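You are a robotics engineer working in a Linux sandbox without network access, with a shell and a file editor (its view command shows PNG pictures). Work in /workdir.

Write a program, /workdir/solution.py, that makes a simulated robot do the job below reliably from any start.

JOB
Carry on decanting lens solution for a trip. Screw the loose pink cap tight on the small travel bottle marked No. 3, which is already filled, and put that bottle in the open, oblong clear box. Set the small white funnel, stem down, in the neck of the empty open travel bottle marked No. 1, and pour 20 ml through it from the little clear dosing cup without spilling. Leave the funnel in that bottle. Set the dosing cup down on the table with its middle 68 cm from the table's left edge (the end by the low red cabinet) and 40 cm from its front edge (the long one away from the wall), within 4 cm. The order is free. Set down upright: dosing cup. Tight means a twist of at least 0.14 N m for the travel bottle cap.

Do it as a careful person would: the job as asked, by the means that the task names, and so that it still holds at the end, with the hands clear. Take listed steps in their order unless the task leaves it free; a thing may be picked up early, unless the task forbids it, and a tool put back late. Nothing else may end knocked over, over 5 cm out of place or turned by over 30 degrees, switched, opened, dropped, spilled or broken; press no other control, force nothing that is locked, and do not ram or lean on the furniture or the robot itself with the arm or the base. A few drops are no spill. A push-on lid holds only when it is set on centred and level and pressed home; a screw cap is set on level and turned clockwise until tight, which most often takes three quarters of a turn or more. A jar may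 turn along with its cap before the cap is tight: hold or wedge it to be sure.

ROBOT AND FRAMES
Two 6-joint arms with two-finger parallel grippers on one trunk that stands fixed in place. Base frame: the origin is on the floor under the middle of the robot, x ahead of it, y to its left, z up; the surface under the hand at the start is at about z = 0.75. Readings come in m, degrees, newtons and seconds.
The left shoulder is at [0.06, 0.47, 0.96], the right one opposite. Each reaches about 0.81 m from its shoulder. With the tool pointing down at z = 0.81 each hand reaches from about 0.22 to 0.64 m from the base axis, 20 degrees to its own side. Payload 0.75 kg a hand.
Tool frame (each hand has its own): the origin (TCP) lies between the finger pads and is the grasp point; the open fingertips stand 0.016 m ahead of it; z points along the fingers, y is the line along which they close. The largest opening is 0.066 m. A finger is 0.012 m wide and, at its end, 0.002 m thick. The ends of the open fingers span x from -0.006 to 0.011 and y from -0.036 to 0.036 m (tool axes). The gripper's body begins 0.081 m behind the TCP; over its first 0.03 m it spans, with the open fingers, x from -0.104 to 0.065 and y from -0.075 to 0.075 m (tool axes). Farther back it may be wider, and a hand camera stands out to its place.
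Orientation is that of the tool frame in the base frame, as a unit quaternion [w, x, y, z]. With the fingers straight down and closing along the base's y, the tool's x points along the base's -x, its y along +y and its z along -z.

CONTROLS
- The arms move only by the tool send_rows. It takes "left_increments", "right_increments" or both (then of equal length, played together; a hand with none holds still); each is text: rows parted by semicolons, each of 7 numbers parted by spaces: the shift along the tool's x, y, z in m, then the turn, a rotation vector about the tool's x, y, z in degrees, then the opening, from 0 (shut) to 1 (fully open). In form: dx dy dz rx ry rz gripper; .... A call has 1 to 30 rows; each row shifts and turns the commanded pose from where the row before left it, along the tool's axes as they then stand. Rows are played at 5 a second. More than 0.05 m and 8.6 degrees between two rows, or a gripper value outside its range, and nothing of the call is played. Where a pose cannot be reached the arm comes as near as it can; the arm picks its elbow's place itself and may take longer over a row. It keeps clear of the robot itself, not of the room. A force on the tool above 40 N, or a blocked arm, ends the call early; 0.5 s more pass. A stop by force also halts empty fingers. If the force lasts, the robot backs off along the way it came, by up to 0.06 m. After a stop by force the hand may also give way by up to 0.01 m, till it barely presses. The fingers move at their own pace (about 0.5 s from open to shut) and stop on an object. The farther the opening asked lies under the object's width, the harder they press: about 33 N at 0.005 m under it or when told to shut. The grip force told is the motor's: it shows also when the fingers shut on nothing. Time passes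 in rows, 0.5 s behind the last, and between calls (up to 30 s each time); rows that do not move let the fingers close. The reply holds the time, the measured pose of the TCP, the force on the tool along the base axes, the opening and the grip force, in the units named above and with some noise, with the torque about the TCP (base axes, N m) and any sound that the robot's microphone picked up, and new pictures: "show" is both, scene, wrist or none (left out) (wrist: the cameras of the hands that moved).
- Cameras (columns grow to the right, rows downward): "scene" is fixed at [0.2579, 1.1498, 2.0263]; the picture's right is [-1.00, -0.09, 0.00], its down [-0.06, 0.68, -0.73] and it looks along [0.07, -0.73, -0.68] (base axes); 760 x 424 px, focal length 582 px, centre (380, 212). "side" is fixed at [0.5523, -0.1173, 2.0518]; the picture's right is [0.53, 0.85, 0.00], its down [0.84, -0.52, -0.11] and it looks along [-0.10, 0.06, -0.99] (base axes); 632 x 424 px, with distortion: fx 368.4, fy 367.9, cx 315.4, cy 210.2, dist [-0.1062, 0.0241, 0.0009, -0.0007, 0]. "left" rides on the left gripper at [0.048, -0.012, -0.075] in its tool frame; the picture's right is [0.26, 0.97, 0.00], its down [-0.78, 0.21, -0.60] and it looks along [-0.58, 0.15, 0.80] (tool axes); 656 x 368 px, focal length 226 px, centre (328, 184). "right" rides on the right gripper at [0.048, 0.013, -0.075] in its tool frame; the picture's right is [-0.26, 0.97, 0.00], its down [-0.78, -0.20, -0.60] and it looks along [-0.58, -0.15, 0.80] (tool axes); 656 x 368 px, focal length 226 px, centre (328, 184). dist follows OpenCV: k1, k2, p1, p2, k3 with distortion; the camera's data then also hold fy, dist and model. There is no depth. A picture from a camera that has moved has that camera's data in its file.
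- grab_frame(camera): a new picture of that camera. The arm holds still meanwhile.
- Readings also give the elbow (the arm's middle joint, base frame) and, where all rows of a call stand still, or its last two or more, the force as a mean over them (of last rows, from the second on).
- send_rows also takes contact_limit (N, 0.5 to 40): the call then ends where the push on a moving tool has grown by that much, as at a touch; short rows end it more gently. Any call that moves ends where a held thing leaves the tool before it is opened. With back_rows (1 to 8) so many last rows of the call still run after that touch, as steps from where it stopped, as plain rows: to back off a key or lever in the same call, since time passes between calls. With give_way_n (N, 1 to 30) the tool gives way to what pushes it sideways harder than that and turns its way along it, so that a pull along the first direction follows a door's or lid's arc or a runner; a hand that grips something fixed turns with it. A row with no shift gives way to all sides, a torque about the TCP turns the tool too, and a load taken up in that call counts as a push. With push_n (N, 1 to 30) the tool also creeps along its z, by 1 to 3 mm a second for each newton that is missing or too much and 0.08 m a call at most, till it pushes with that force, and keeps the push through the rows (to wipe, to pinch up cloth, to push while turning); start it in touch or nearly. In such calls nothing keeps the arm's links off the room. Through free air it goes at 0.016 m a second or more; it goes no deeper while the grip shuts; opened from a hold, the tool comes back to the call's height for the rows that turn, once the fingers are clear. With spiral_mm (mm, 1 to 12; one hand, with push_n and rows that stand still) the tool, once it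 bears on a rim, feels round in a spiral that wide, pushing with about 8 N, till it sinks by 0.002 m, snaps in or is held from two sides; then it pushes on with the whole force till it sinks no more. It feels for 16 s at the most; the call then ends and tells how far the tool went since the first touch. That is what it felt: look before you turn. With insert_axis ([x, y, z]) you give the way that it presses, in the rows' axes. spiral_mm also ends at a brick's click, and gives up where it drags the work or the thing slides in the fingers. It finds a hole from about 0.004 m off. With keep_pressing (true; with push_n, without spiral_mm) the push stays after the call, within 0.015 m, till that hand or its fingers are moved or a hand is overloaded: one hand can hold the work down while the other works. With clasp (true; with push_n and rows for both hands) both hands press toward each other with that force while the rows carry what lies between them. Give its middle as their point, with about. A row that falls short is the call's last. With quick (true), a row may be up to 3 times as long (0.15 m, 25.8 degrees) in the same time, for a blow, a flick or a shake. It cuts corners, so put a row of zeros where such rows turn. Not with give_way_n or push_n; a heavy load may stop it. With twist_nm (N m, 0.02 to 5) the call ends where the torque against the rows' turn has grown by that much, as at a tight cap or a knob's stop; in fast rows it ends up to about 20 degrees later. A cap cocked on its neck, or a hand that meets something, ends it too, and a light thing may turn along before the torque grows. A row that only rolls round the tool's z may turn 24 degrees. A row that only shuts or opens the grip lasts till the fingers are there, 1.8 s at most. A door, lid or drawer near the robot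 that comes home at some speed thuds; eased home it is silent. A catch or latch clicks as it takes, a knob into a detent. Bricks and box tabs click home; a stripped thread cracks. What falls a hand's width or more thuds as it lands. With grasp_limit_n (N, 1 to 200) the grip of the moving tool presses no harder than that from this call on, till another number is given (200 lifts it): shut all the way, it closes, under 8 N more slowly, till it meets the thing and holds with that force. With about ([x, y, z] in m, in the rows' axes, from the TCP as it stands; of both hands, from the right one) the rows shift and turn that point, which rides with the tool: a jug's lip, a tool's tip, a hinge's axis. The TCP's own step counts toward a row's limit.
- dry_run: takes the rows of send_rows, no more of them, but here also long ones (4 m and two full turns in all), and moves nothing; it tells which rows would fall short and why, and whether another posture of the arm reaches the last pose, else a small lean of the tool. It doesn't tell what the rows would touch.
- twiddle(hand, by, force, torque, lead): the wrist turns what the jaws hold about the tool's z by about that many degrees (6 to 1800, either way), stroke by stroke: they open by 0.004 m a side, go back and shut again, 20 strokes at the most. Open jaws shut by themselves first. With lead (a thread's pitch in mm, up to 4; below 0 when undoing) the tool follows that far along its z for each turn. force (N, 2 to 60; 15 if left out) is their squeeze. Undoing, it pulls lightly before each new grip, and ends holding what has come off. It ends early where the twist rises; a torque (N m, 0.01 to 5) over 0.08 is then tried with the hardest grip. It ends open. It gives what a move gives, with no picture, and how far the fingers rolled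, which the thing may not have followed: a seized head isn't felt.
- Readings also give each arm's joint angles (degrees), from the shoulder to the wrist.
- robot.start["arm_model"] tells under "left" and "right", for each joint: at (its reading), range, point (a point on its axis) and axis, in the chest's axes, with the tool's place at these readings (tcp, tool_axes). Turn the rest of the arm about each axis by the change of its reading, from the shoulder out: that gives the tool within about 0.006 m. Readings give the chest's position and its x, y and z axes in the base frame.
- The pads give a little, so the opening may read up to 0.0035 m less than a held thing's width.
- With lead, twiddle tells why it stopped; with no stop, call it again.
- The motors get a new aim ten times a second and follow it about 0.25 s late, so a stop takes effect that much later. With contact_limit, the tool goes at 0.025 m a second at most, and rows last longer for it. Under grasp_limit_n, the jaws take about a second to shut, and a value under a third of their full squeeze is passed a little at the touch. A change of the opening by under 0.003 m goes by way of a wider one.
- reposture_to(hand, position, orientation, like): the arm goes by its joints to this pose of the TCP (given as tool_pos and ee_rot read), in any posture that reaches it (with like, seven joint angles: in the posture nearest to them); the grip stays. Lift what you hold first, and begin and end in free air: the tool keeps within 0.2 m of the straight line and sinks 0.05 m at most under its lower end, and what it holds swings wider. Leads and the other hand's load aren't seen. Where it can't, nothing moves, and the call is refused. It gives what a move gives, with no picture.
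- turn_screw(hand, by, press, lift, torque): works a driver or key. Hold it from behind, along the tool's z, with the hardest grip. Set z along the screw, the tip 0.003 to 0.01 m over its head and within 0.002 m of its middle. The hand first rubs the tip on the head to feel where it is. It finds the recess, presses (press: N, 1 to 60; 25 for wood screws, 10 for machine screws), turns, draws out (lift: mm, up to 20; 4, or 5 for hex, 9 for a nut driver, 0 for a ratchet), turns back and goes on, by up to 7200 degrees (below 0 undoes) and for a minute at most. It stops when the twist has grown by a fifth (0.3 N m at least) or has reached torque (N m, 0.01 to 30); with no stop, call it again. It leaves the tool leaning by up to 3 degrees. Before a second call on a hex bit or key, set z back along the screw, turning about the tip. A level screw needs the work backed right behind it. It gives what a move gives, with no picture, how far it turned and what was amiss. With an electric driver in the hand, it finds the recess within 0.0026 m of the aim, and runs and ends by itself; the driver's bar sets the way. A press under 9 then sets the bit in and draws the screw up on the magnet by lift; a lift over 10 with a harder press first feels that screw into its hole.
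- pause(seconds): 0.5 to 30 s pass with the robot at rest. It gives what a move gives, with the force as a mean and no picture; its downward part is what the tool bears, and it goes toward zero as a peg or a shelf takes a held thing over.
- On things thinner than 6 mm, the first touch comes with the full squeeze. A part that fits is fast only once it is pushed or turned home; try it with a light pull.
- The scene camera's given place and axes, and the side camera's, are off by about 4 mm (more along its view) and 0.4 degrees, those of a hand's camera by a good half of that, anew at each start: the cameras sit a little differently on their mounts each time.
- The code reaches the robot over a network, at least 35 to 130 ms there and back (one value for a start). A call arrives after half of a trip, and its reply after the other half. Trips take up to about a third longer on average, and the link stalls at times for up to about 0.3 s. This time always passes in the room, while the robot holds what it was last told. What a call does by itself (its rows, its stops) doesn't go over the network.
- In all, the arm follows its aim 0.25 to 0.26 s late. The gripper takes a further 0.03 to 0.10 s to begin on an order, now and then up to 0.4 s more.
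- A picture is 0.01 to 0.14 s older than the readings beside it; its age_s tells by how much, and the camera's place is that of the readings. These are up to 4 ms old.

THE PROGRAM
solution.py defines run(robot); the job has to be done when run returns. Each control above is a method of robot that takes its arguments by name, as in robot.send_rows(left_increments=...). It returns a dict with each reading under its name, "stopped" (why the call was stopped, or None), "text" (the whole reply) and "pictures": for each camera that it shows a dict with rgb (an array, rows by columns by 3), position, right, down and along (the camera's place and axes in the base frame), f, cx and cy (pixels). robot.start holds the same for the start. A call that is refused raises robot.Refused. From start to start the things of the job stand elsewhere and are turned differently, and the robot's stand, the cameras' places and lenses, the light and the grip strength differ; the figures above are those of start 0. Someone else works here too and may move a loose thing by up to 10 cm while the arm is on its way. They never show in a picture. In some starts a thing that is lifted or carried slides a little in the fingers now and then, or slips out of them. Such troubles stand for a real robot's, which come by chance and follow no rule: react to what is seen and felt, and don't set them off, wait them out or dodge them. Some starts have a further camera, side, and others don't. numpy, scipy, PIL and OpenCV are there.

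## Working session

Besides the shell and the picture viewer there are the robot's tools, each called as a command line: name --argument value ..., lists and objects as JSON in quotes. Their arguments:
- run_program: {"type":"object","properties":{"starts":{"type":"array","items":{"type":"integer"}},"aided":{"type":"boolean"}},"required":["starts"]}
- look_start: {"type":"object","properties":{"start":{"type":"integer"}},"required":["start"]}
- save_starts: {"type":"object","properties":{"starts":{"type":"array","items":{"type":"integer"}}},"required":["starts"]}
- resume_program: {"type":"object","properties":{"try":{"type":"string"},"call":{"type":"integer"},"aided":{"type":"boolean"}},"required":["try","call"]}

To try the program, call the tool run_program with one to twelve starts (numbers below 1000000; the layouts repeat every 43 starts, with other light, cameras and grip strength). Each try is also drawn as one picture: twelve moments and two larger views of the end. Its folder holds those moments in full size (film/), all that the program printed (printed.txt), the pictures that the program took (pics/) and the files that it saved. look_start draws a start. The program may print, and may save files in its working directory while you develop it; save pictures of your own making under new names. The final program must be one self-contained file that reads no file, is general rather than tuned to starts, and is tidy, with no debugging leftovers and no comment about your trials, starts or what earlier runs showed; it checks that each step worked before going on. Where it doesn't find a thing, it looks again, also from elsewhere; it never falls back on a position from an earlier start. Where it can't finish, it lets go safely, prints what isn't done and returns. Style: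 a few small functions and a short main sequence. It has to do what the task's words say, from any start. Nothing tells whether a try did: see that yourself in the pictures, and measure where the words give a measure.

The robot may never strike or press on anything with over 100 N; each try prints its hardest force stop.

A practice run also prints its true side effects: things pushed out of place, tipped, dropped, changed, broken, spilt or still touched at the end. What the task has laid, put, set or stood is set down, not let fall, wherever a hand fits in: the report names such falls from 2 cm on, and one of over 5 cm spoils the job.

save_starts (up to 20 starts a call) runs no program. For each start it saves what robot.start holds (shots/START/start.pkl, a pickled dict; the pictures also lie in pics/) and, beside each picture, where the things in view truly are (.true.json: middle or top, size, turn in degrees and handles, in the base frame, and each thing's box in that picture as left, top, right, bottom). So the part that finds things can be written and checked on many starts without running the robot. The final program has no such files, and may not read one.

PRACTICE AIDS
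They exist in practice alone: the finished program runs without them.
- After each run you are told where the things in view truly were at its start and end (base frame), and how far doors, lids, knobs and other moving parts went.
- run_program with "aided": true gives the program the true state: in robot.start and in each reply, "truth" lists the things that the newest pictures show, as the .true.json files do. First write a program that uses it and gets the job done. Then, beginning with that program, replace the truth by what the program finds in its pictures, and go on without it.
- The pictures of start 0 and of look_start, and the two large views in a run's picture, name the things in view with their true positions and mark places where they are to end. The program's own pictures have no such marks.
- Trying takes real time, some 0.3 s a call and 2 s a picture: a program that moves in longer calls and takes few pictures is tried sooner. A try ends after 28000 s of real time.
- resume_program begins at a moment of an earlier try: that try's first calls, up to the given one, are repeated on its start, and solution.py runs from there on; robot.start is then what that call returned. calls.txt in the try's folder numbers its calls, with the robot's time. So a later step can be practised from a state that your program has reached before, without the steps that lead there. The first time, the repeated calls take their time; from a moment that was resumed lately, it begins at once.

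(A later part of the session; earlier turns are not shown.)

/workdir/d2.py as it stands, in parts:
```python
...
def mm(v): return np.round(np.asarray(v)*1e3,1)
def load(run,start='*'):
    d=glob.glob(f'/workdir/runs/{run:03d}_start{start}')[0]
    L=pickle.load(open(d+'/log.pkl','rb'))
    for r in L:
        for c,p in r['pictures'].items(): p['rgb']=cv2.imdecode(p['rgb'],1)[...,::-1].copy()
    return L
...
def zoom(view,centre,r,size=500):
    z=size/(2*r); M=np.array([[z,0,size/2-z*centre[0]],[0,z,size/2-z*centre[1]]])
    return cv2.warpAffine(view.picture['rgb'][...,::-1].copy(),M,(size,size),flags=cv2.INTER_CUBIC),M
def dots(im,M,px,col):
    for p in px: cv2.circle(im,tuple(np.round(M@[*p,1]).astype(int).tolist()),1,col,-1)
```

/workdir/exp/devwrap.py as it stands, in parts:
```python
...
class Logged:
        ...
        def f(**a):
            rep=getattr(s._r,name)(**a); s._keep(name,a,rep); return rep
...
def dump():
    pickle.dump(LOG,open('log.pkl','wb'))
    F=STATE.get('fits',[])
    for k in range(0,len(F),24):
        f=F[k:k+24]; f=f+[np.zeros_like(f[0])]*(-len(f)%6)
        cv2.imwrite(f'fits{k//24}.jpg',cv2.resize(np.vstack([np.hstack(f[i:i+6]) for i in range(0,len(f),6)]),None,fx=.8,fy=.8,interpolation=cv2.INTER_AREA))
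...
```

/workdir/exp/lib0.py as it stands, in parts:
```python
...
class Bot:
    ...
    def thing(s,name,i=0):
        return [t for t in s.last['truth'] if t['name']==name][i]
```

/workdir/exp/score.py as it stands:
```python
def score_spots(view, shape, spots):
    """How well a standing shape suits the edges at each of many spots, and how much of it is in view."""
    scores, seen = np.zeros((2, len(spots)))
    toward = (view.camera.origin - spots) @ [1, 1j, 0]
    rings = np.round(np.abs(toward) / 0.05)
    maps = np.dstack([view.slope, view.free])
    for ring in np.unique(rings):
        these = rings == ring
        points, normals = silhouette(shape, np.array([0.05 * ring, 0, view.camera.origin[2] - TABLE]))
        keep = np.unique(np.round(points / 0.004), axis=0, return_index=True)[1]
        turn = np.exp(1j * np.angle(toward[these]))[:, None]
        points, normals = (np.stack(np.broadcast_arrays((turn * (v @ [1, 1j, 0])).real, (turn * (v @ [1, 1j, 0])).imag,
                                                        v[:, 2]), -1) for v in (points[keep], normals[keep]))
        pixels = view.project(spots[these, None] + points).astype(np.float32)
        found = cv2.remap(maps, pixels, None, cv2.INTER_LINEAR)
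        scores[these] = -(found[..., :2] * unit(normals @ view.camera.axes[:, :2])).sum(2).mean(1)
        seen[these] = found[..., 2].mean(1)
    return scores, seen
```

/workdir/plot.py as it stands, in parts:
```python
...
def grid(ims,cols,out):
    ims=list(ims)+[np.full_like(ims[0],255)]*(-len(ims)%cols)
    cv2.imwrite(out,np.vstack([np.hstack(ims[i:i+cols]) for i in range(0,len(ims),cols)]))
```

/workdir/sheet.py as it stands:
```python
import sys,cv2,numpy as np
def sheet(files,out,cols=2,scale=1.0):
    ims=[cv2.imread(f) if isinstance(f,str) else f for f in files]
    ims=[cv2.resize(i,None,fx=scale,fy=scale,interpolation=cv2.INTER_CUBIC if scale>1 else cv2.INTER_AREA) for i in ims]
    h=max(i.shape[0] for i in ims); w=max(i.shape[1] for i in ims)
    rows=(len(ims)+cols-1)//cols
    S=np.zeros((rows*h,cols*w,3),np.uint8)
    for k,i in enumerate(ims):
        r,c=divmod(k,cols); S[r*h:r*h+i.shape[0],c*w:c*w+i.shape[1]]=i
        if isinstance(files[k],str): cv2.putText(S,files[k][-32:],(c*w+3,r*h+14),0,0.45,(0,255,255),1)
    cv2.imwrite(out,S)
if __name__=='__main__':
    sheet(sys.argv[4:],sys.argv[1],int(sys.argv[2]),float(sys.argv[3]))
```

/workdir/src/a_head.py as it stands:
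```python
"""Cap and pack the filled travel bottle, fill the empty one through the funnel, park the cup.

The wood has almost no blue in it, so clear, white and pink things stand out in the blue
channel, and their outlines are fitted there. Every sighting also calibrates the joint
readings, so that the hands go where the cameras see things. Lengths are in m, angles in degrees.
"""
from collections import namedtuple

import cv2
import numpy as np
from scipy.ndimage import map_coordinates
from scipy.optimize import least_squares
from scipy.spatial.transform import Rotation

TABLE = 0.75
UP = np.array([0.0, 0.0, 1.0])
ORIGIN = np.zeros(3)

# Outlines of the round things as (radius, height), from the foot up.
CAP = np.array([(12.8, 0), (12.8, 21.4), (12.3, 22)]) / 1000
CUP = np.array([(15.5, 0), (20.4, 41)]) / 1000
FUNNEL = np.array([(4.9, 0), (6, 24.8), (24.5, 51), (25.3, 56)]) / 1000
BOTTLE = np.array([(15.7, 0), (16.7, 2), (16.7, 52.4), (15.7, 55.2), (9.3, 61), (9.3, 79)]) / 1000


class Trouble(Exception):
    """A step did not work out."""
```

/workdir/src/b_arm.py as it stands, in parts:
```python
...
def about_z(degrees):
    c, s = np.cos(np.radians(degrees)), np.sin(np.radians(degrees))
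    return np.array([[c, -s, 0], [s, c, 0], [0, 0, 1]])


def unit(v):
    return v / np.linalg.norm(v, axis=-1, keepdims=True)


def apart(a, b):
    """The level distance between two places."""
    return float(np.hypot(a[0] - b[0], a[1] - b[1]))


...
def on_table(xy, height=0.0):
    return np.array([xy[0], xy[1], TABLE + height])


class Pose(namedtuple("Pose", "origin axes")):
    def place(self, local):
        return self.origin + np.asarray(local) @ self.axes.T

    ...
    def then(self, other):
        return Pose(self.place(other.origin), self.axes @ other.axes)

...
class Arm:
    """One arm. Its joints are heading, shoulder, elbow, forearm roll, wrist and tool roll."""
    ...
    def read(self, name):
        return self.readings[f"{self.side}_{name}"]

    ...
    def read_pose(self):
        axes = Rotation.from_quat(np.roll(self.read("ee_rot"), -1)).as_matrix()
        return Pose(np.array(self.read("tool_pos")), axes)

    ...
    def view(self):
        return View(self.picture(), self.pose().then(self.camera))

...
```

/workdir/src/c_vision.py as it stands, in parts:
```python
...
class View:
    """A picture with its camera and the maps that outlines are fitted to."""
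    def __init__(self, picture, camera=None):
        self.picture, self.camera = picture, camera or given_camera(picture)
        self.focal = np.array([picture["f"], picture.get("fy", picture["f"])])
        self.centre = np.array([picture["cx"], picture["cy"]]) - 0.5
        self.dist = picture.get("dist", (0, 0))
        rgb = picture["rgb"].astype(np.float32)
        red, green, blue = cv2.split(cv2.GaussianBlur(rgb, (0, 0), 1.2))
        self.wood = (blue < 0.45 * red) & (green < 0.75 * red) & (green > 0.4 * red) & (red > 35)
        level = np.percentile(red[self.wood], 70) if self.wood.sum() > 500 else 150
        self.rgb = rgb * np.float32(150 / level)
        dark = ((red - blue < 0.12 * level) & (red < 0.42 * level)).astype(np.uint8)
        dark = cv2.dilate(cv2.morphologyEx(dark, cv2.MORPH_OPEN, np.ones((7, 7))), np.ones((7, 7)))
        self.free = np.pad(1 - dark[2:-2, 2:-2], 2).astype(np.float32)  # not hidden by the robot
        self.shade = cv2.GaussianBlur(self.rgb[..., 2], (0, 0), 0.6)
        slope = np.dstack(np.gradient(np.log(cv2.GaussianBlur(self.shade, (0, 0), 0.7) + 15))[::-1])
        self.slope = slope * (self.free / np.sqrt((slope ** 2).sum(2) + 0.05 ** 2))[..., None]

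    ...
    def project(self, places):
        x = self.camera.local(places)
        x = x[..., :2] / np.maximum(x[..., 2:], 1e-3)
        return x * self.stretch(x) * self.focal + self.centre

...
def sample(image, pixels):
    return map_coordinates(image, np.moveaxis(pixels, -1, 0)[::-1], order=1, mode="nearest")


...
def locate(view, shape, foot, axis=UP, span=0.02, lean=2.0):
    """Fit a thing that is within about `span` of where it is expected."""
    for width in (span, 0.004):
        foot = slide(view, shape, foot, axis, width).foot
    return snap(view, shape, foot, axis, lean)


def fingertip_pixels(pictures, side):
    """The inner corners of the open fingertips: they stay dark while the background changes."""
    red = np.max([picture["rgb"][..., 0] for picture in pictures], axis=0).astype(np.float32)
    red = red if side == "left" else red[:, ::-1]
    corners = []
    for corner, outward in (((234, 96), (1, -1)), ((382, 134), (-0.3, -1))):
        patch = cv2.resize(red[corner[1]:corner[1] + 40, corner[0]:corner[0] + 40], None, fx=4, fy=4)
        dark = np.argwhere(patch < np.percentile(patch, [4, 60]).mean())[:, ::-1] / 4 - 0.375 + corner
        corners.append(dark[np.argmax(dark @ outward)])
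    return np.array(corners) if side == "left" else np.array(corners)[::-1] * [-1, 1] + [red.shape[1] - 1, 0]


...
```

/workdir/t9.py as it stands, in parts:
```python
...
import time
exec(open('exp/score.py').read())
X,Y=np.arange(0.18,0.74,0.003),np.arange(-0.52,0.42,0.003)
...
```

View /workdir/v/a.png

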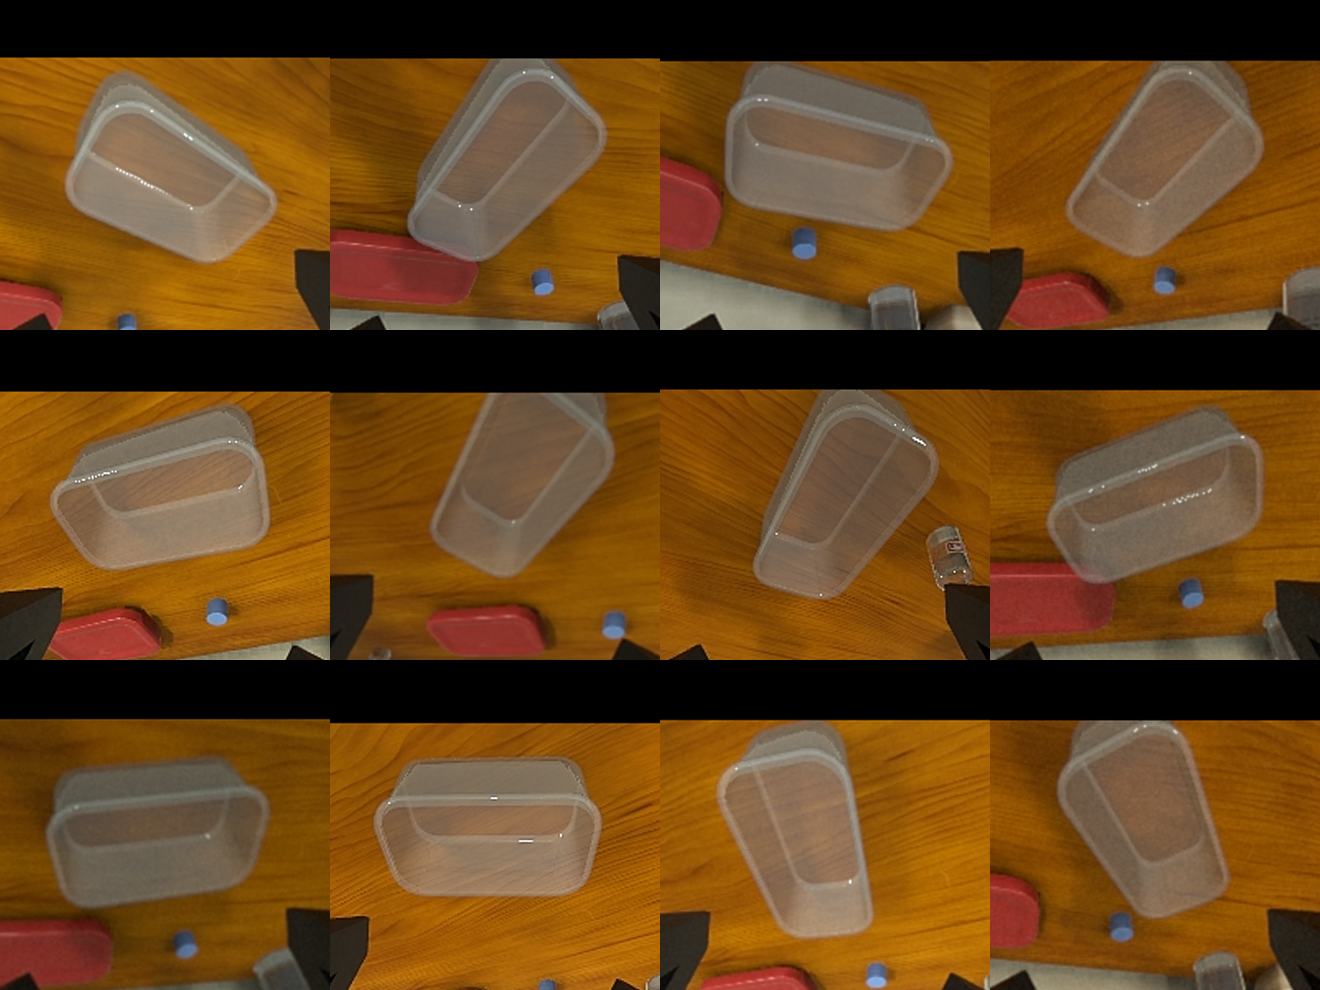

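View /workdir/v/b.png

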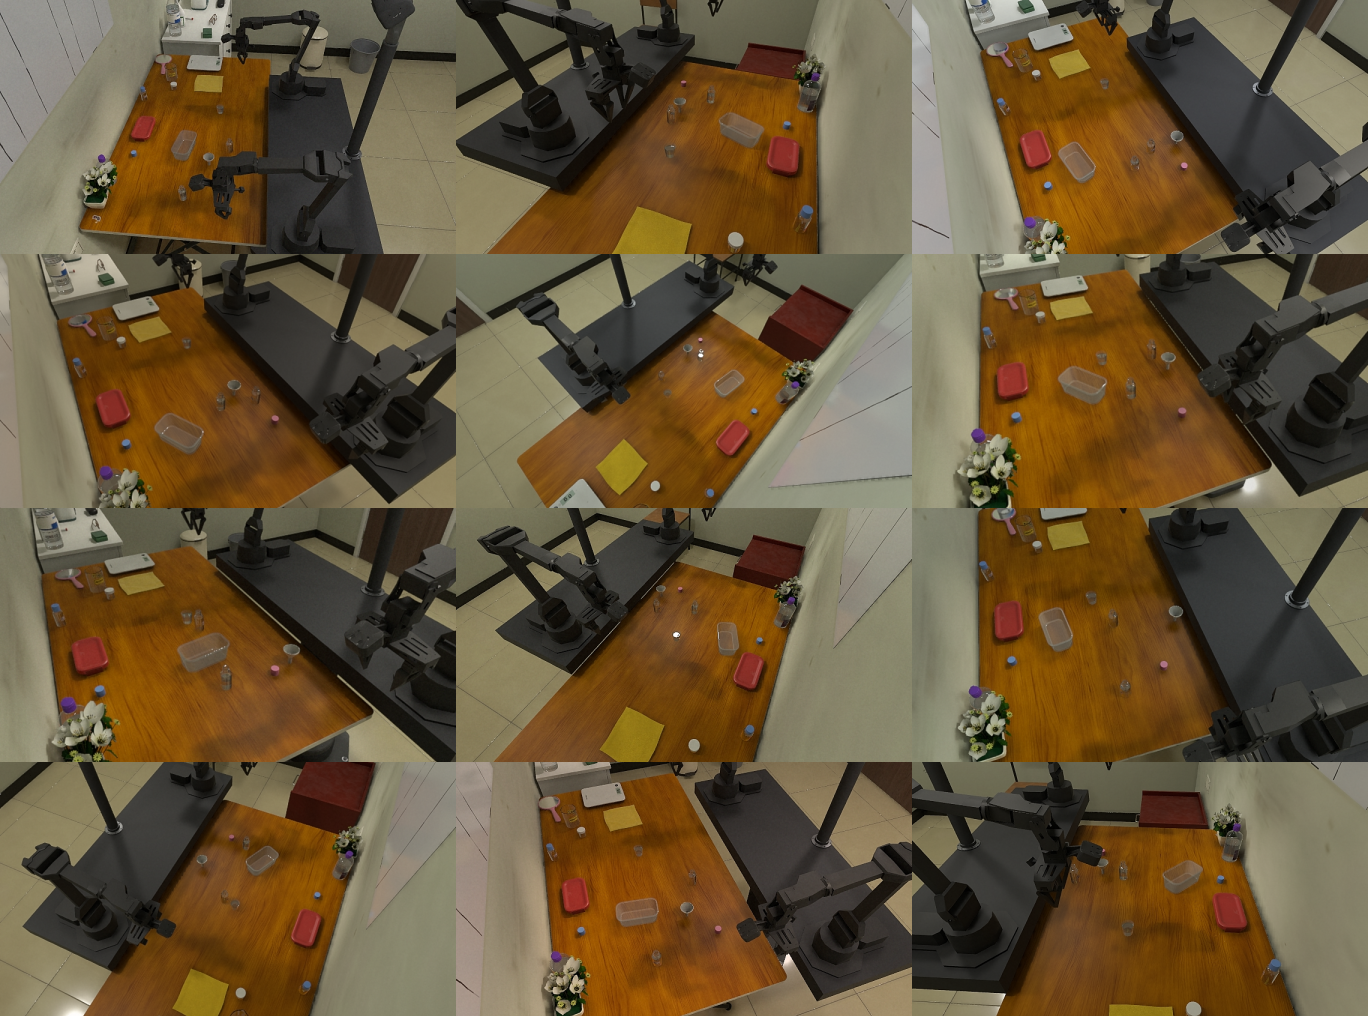

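```bash
cd /workdir; cat > lay.py <<'E'
from d2 import *
def layout(s):
    st=pickle.load(open(f'/workdir/shots/{s}/start.pkl','rb')); out={}
    best=[]
    for c in st['pictures']:
        T=json.load(open(f'/workdir/shots/{s}/pics/000_{c}.true.json'))['things']
        if len(T)>len(best): best=T
        for t in T:
            if t['name']!='travel bottle' and 'centre' in t: out[t['name']]=t
        B=[t for t in T if t['name']=='travel bottle']
        if len(B)==2: out['b3'],out['b1']=B
    N={'travel bottle cap':'cap','small funnel':'funnel','dosing cup':'cup','travel box':'box'}
    return {N.get(k,k):v for k,v in out.items()}
if __name__=='__main__':
    LS,RS=np.array([.06,.47]),np.array([.06,-.47]); A={}
    for s in range(33):
        T=layout(s)
        if len(T)<6: print(s,'missing',list(T)); continue
        P={k:np.array(T[k]['centre'][:2]) for k in ('cap','b3','b1','funnel','cup','box')}; P['goal']=P['cap']+[.235,-.42]
        A[s]=dict(P,yaw=T['box']['yaw'])
        d=lambda k:'%2.0f/%2.0f'%(100*apart(P[k],LS),100*apart(P[k],RS))
        ks=list(P); near=min((apart(P[a],P[b]),a,b) for i,a in enumerate(ks) for b in ks[i+1:])
        print('%2d'%s,' '.join(k+' '+d(k) for k in ('b3','box','funnel','b1','cup')),'fx %.2f'%P['funnel'][0],'near %.0f %s %s'%(100*near[0],*near[1:]))
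    pickle.dump(A,open('layouts.pkl','wb'))
E
python3 lay.py; python3 t11.py >/dev/null
```

```text
 0 b3 53/87 box 72/69 funnel 57/66 b1 60/52 cup 89/41 fx 0.45 near 13 b1 funnel
 1 b3 57/65 box 83/64 funnel 61/49 b1 68/42 cup 87/38 fx 0.34 near 8 b1 funnel
 2 b3 45/81 box 71/71 funnel 48/67 b1 65/52 cup 90/43 fx 0.38 near 9 cap funnel
 3 b3 57/65 box 79/72 funnel 48/53 b1 55/57 cup 94/33 fx 0.25 near 10 b3 b1
 4 b3 56/62 box 67/79 funnel 55/55 b1 46/59 cup 90/34 fx 0.34 near 9 b3 funnel
 5 b3 52/60 box 71/71 funnel 50/54 b1 72/36 cup 80/40 fx 0.28 near 8 b3 funnel
 6 b3 57/63 box 63/71 funnel 50/54 b1 76/52 cup 92/41 fx 0.29 near 11 b3 box
 7 b3 54/70 box 70/74 funnel 51/53 b1 60/47 cup 72/58 fx 0.28 near 9 b1 funnel
 8 b3 51/79 box 73/62 funnel 34/68 b1 57/53 cup 83/47 fx 0.25 near 11 cap b3
 9 b3 47/78 box 61/82 funnel 56/51 b1 55/64 cup 83/43 fx 0.32 near 12 cap b3
10 b3 59/79 box 72/72 funnel 38/66 b1 68/46 cup 91/52 fx 0.27 near 10 cap funnel
11 b3 55/73 box 66/63 funnel 40/62 b1 76/48 cup 83/46 fx 0.26 near 7 b1 cup
12 b3 49/76 box 68/68 funnel 40/61 b1 58/46 cup 90/46 fx 0.24 near 8 cup goal
13 b3 65/61 box 88/71 funnel 50/52 b1 62/43 cup 81/48 fx 0.26 near 11 cap funnel
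14 b3 50/79 box 71/67 funnel 38/64 b1 47/62 cup 84/53 fx 0.25 near 10 cup goal
15 b3 43/89 box 67/82 funnel 43/60 b1 50/70 cup 87/39 fx 0.27 near 14 cap b1
16 b3 53/75 box 86/68 funnel 59/41 b1 72/51 cup 86/49 fx 0.23 near 8 cup goal
17 b3 51/79 box 64/79 funnel 37/67 b1 60/61 cup 88/46 fx 0.27 near 9 cap funnel
18 b3 55/77 box 68/74 funnel 51/51 b1 68/52 cup 93/47 fx 0.26 near 13 b3 box
19 b3 48/81 box 80/66 funnel 44/63 b1 79/49 cup 98/41 fx 0.31 near 8 cap funnel
20 b3 56/77 box 68/84 funnel 53/56 b1 54/63 cup 91/53 fx 0.33 near 9 b1 funnel
21 b3 50/85 box 76/70 funnel 55/48 b1 65/46 cup 91/44 fx 0.28 near 11 b1 funnel
22 b3 53/73 box 70/58 funnel 41/65 b1 54/50 cup 93/53 fx 0.30 near 10 cup goal
23 b3 44/78 box 57/77 funnel 49/54 b1 70/53 cup 74/56 fx 0.27 near 6 b1 cup
24 missing ['box', 'funnel', 'cup', 'b3', 'b1']
25 b3 53/80 box 65/65 funnel 37/65 b1 57/58 cup 80/47 fx 0.26 near 11 cup goal
26 b3 42/83 box 58/77 funnel 42/61 b1 64/61 cup 71/53 fx 0.26 near 10 b1 cup
27 b3 50/72 box 73/65 funnel 55/50 b1 75/42 cup 99/41 fx 0.28 near 10 cap b3
28 b3 60/96 box 71/81 funnel 53/73 b1 59/56 cup 89/55 fx 0.47 near 9 cup goal
29 b3 44/81 box 77/67 funnel 42/64 b1 50/65 cup 90/47 fx 0.29 near 8 cap funnel
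30 b3 58/61 box 76/69 funnel 44/57 b1 69/46 cup 87/37 fx 0.24 near 8 cap funnel
31 b3 66/55 box 83/72 funnel 59/52 b1 60/41 cup 93/44 fx 0.35 near 9 cup goal
32 b3 46/75 box 62/75 funnel 34/66 b1 60/47 cup 88/44 fx 0.22 near 9 cap b3
```

View /workdir/v/a.png

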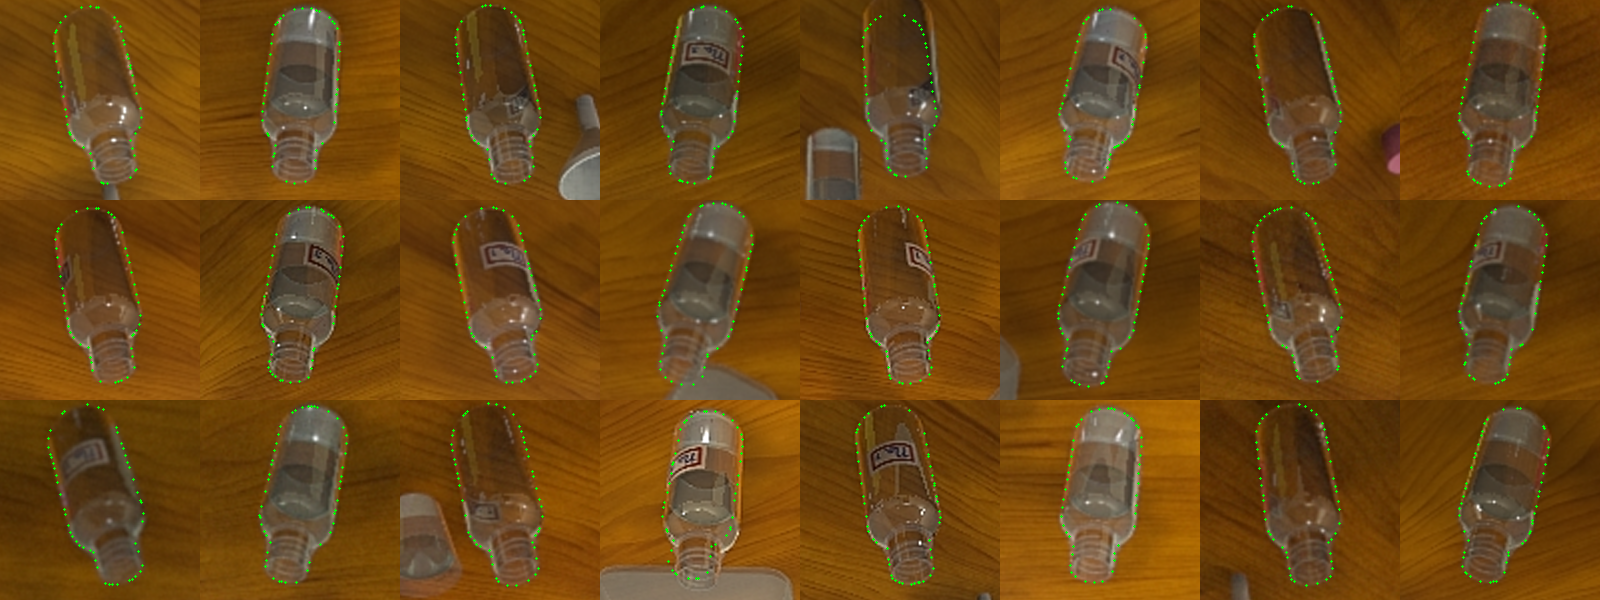

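```bash
cd /workdir; cat > t13.py <<'E'
from d2 import *
from plot import grid
def hand_points(gap=0.066):
    P=[]
    for z in np.linspace(-0.081,0.016,8):
        t=(0.016-z)/0.097
        for s in (-1,1):
            for x in (-0.006-0.02*t,0.011+0.02*t):
                P.append([x,s*(gap/2+0.003+0.025*t),z])
    for z in (-0.081,-0.111):
        for x in (-0.104,0.065):
            for y in np.linspace(-.075,.075,8): P.append([x,y,z])
        for y in (-.075,.075):
            for x in np.linspace(-.104,.065,8): P.append([x,y,z])
    return np.array(P)
ims=[]
for s,side in ((1,'right'),(31,'right'),(4,'left'),(7,'left'),(11,'left'),(28,'left'),(0,'left'),(13,'right')):
    L=load(17,s); k=[i for i,r in enumerate(L) if i and 'scene' in r['pictures']][0]
    v=View(L[k]['pictures']['scene']); r=dict(L[0]); r.update({a:b for a,b in L[k-1].items() if a!='pictures'}); a=Arm(None,side,r); p=a.read_pose()
    c=p.place([0,0,-0.06]); rad=0.15/np.linalg.norm(c-v.camera.origin)*v.focal[0]
    im,M=zoom(v,v.project(c),rad,400); im=np.clip((im/255.)**0.6*300,0,255).astype(np.uint8)
    dots(im,M,v.project(p.place(hand_points())),(0,255,0)); dots(im,M,v.project(np.array([p.then(a.camera).origin])),(0,0,255)); ims.append(im)
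grid(ims,4,'v/a.png')
E
python3 t13.py
```

```text
(no output)
```

View /workdir/v/a.png

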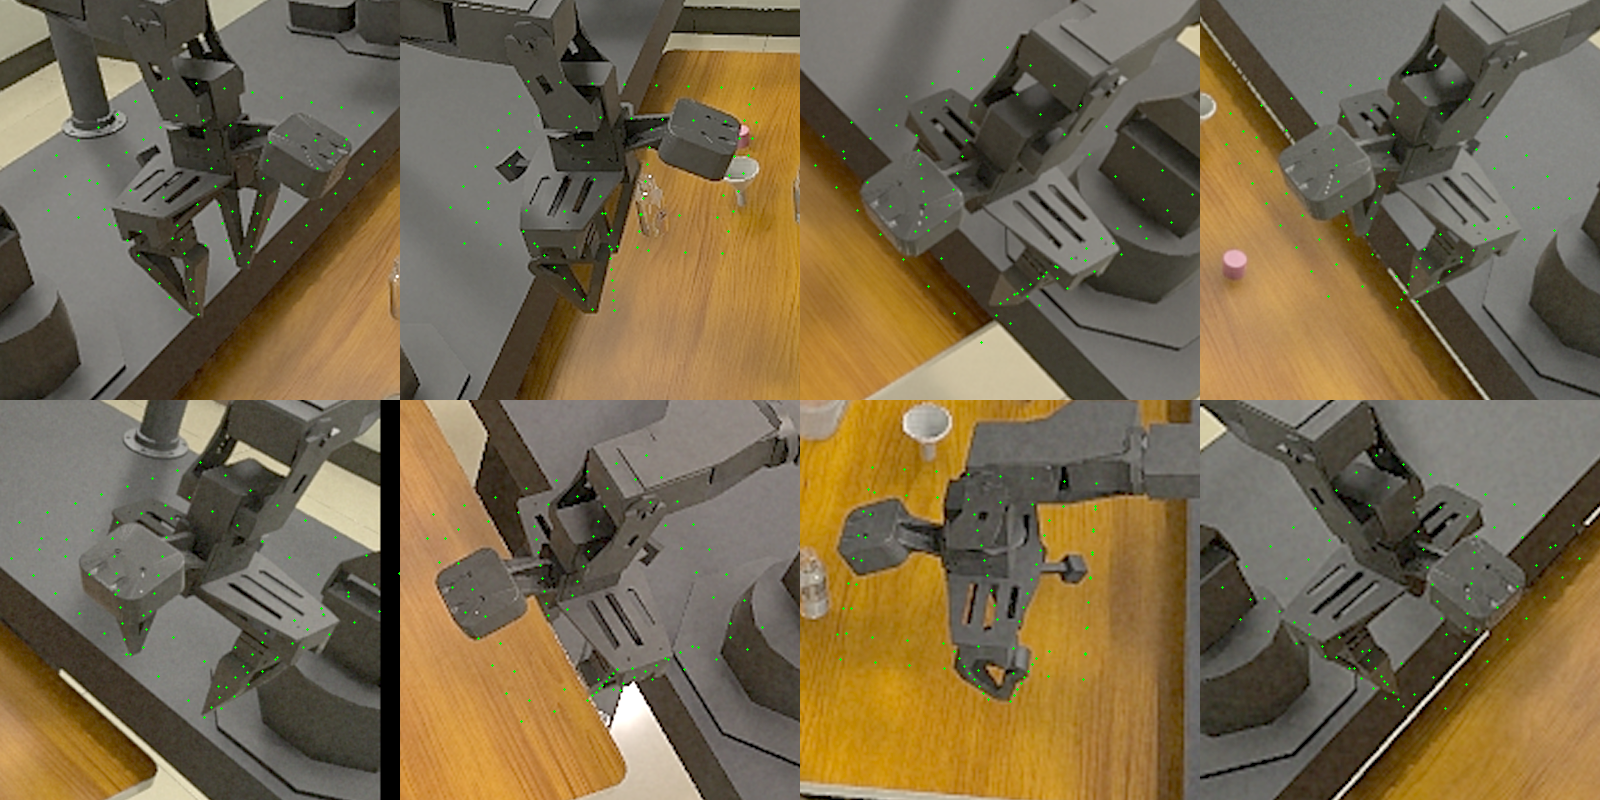

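```bash
cd /workdir; python3 - <<'E'
import re
p='src/c_vision.py'; s=open(p).read()
s=s.replace('''        self.shade = cv2.GaussianBlur(self.rgb[..., 2], (0, 0), 0.6)
''','''        self.grey = np.clip((np.minimum(blue, green - 0.2 * red) / (red + 1) - 0.36) / 0.12, -1, 1) * self.free
        self.pink = ((blue > 0.95 * green) & (green < 0.8 * red) & (blue > 0.5 * red)).astype(np.float32)
        self.shade = cv2.GaussianBlur(self.rgb[..., 2], (0, 0), 0.6)
''')
s=s.replace('''def fingertip_pixels(''',open('exp/score.py').read()+'''

def body_colour(view, colour, shape, fit):
    """The mean of a colour map over the middle of a fitted thing."""
    across = unit(np.cross(fit.axis, view.camera.origin - fit.foot))
    heights, sides = np.mgrid[0.05:0.65:12j, -0.6:0.6:7j][..., None]
    return sample(colour, view.project(fit.foot + heights * shape[-1, 1] * fit.axis + sides * shape[0, 0] * across)).mean()


def box_score(view, box):
    """How grey it is within the outline of the box (x, y, yaw), and how little so around it."""
    ring = np.c_[np.cos(np.arange(40) * np.pi / 20), np.sin(np.arange(40) * np.pi / 20), np.ones(40)]
    ring = np.sign(ring) * np.abs(ring) ** 0.35
    corners = Pose(on_table(box), about_z(box[2])).place(np.vstack([ring * BOX_RIM, ring * BOX_FLOOR]))
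    hull = cv2.convexHull(view.project(corners).astype(np.float32))[:, 0]
    hull = np.vstack([hull, hull[0]])
    way = np.r_[0, np.cumsum(np.linalg.norm(np.diff(hull, axis=0), axis=1))]
    edge = np.transpose([np.interp(np.linspace(0, way[-1], 80), way, column) for column in hull.T])
    inner, outer = (sample(view.grey, edge.mean(0) + np.multiply.outer(sizes, edge - edge.mean(0))).mean()
                    for sizes in ([0.6, 0.8, 0.9, 0.96], [1.04, 1.1, 1.2]))
    return (inner - outer) / 2


def fit_box(view, xy):
    """The x, y and yaw of the box near a place, and the score of that fit."""
    shifts = np.mgrid[-0.04:0.04:5j, -0.04:0.04:5j, 0:160:9j].reshape(3, -1).T
    guess = max(shifts + [*xy[:2], 0], key=lambda box: box_score(view, box))
    best = minimize(lambda box: -box_score(view, box), guess, method="Nelder-Mead",
                    options=dict(initial_simplex=guess + np.vstack([ORIGIN, np.diag([0.01, 0.01, 10])]), maxfev=120))
    return best.x, -best.fun


def wood_end(view, lines):
    """The place where the wood ends on lines that lead off the table side by side, or None."""
    pixels = view.project(lines)
    seen = sample(view.free, pixels)
    wood = (2 * sample(view.wood.astype(np.float32), pixels) - 1) * seen
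    end = np.cumsum(wood.sum(0)).argmax()
    before, after = wood[:, max(end - 8, 0):end + 1].mean(1), wood[:, end:end + 9].mean(1)
    return lines[0, end] if 8 <= end < lines.shape[1] - 8 and np.mean(before - after > 1.2) > 0.3 else None


def fingertip_pixels(''')
open(p,'w').write(s)
p='src/a_head.py'; s=open(p).read()
s=s.replace("import least_squares","import least_squares, minimize")
s=s.replace('''

class Trouble''','''BOX_RIM, BOX_FLOOR = np.array([(81, 45, 61), (70, 35, 0)]) / 1000  # half length, half width, height


class Trouble''',1).replace("/ 1000\nBOX_RIM","/ 1000\nBOX_RIM")
open(p,'w').write(s)
E
cat > t14.py <<'E'
from d2 import *
import time
from plot import grid
NAMES=dict(cap=('travel bottle cap',0),b3=('travel bottle',0),b1=('travel bottle',1),funnel=('small funnel',0),cup=('dosing cup',0),box=('travel box',0))
SH=dict(cap=CAP,cup=CUP,funnel=FUNNEL,b1=BOTTLE,b3=BOTTLE)
X,Y=np.arange(0.18,0.78,0.003),np.arange(-0.54,0.42,0.003)
G=np.stack(np.meshgrid(X,Y,[TABLE],indexing='ij'),-1)[:,:,0]
ims=[]
for s in (0,1,3,4,5,7,11,13,16,23,28,31):
    L=load(17,s); P=[(c,r) for r in L[1:] for c in r['pictures']]
    R=[r for c,r in P if c=='right']; Lf=[r for c,r in P if c=='left']
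    tr=lambda n:[t for t in L[0]['truth'] if t['name']==NAMES[n][0]][NAMES[n][1]]
    views=[View(P[0][1]['pictures']['scene'])]+[View(r['pictures']['right']) for r in R[:3]]+[View(r['pictures']['left']) for r in Lf[:3]]
    px=[v.project(G+0.03*UP) for v in views]
    g=sum(sample(v.grey,p) for v,p in zip(views,px))/(sum(sample(v.free,p) for v,p in zip(views,px))+0.3)
    C=cv2.GaussianBlur(g,(0,0),8)-cv2.GaussianBlur(g,(0,0),24); ims.append(cv2.cvtColor(np.clip(g*127+127,0,255).astype(np.uint8),cv2.COLOR_GRAY2BGR))
    i,j=np.unravel_index(C.argmax(),C.shape); p=G[i,j]; c=C[i,j]; cv2.circle(C,(int(j),int(i)),35,0,-1)
    side,r=('right',R[5]) if len(R)>5 else ('left',Lf[6]); t=tr('box'); t0=time.time()
    b,sc=fit_box(View(r['pictures'][side]),p); b2,sc2=fit_box(views[0],p)
    line='%2d peak %.2f(%.2f) off %.0f | hand %s %.0f %.2f scene %s %.0f %.2f %.1fs|'%(s,c,C.max(),1e3*apart(p,t['centre']),np.round(mm(b[:2]-t['centre'][:2])),(b[2]-t['yaw']+90)%180-90,sc,np.round(mm(b2[:2]-t['centre'][:2])),(b2[2]-t['yaw']+90)%180-90,sc2,time.time()-t0)
    for n,r,side in zip(('cup','b1','cap','funnel','b3'),R[3:5]+Lf[3:6],['right']*2+['left']*3):
        v=View(r['pictures'][side]); f=locate(v,SH[n],on_table(tr(n)['centre']),span=0.03,lean=3)
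        line+=' %s %.1f/%.1f'%(n[:3],body_colour(v,v.grey,SH[n],f),body_colour(v,v.pink,SH[n],f))
    cap=np.array(tr('cap')['centre'])
    le=wood_end(views[0],np.stack(np.meshgrid(np.arange(0.3,0.7,0.01),np.arange(0.2,0.7,0.004),[TABLE],indexing='ij'),-1)[:,:,0])
    fe=wood_end(views[0],np.stack(np.meshgrid(np.arange(0.35,-0.05,-0.004),np.arange(-0.9,-0.64,0.01),[TABLE]),-1)[:,:,0])
    print(line,'edges',le is not None and round(1e3*(le[1]-cap[1]-.26)),fe is not None and round(1e3*(fe[0]-cap[0]+.165)))
grid(ims,4,'v/a.png')
E
python3 t14.py
```

```text
 0 peak 0.91(0.60) off 11 | hand [5. 8.] 2 0.89 scene [-5. -3.] -0 0.93 0.1s| cup 1.0/0.0 b1 -0.3/0.0 cap -0.2/1.0 fun 1.0/0.0 b3 1.0/0.0 edges -6 -7
 1 peak 0.95(0.76) off 44 | hand [-0. -2.] -1 0.88 scene [  5. -11.] -1 0.87 0.1s| cup 1.0/0.0 b1 -0.1/0.0 cap 0.0/1.0 fun 1.0/0.0 b3 1.0/0.0 edges False 7
 3 peak 0.91(0.74) off 20 | hand [-15.   1.] -7 0.86 scene [7. 2.] 0 0.95 0.1s| cup 1.0/0.0 b1 -0.1/0.0 cap -0.0/1.0 fun 1.0/0.0 b3 1.0/0.0 edges -4 15
 4 peak 0.87(0.83) off 35 | hand [-4.  2.] 1 0.87 scene [ 9. -4.] 0 0.90 0.1s| cup 1.0/0.0 b1 -0.6/0.0 cap -0.5/0.7 fun 1.0/0.0 b3 0.9/0.0 edges -6 7
 5 peak 0.85(0.64) off 22 | hand [-3.  0.] 1 0.96 scene [  4. -15.] -2 0.84 0.1s| cup 1.0/0.0 b1 -0.5/0.0 cap -0.1/1.0 fun 1.0/0.0 b3 1.0/0.0 edges -20 3
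 7 peak 0.90(0.74) off 42 | hand [-6. 15.] -5 0.71 scene [-6.  2.] -0 0.93 0.1s| cup 1.0/0.0 b1 0.1/0.0 cap -0.2/1.0 fun 1.0/0.0 b3 1.0/0.0 edges 0 -7
11 peak 0.95(0.64) off 20 | hand [2. 7.] -3 0.89 scene [-3.  8.] -0 0.93 0.1s| cup 1.0/0.0 b1 -0.5/0.0 cap -0.3/1.0 fun 1.0/0.0 b3 1.0/0.0 edges False -3
13 peak 0.87(0.64) off 46 | hand [ 2. -3.] 7 0.97 scene [-2.  5.] 2 0.90 0.1s| cup 1.0/0.0 b1 -0.4/0.0 cap -0.3/0.9 fun 1.0/0.0 b3 0.8/0.0 edges 10 1
16 peak 0.86(0.77) off 20 | hand [ 6. -9.] 8 0.97 scene [ 4. -7.] -0 0.92 0.1s| cup 1.0/0.0 b1 0.3/0.0 cap -0.0/1.0 fun 1.0/0.0 b3 1.0/0.0 edges -6 5
23 peak 0.81(0.72) off 46 | hand [-0. -4.] 10 0.97 scene [-7. -3.] -0 0.92 0.1s| cup 1.0/0.0 b1 -0.5/0.0 cap -0.2/1.0 fun 1.0/0.0 b3 1.0/0.0 edges -4 1
28 peak 0.88(0.77) off 12 | hand [ 10. -16.] 4 0.78 scene [10.  1.] 0 0.90 0.1s| cup 1.0/0.0 b1 0.2/0.0 cap -0.1/1.0 fun 1.0/0.0 b3 1.0/0.0 edges -4 15
31 peak 0.89(0.63) off 48 | hand [-3. -4.] -1 0.80 scene [-14. -11.] 1 0.83 0.1s| cup 1.0/0.0 b1 -0.5/0.0 cap -0.3/0.9 fun 1.0/0.0 b3 0.8/0.0 edges False False
```

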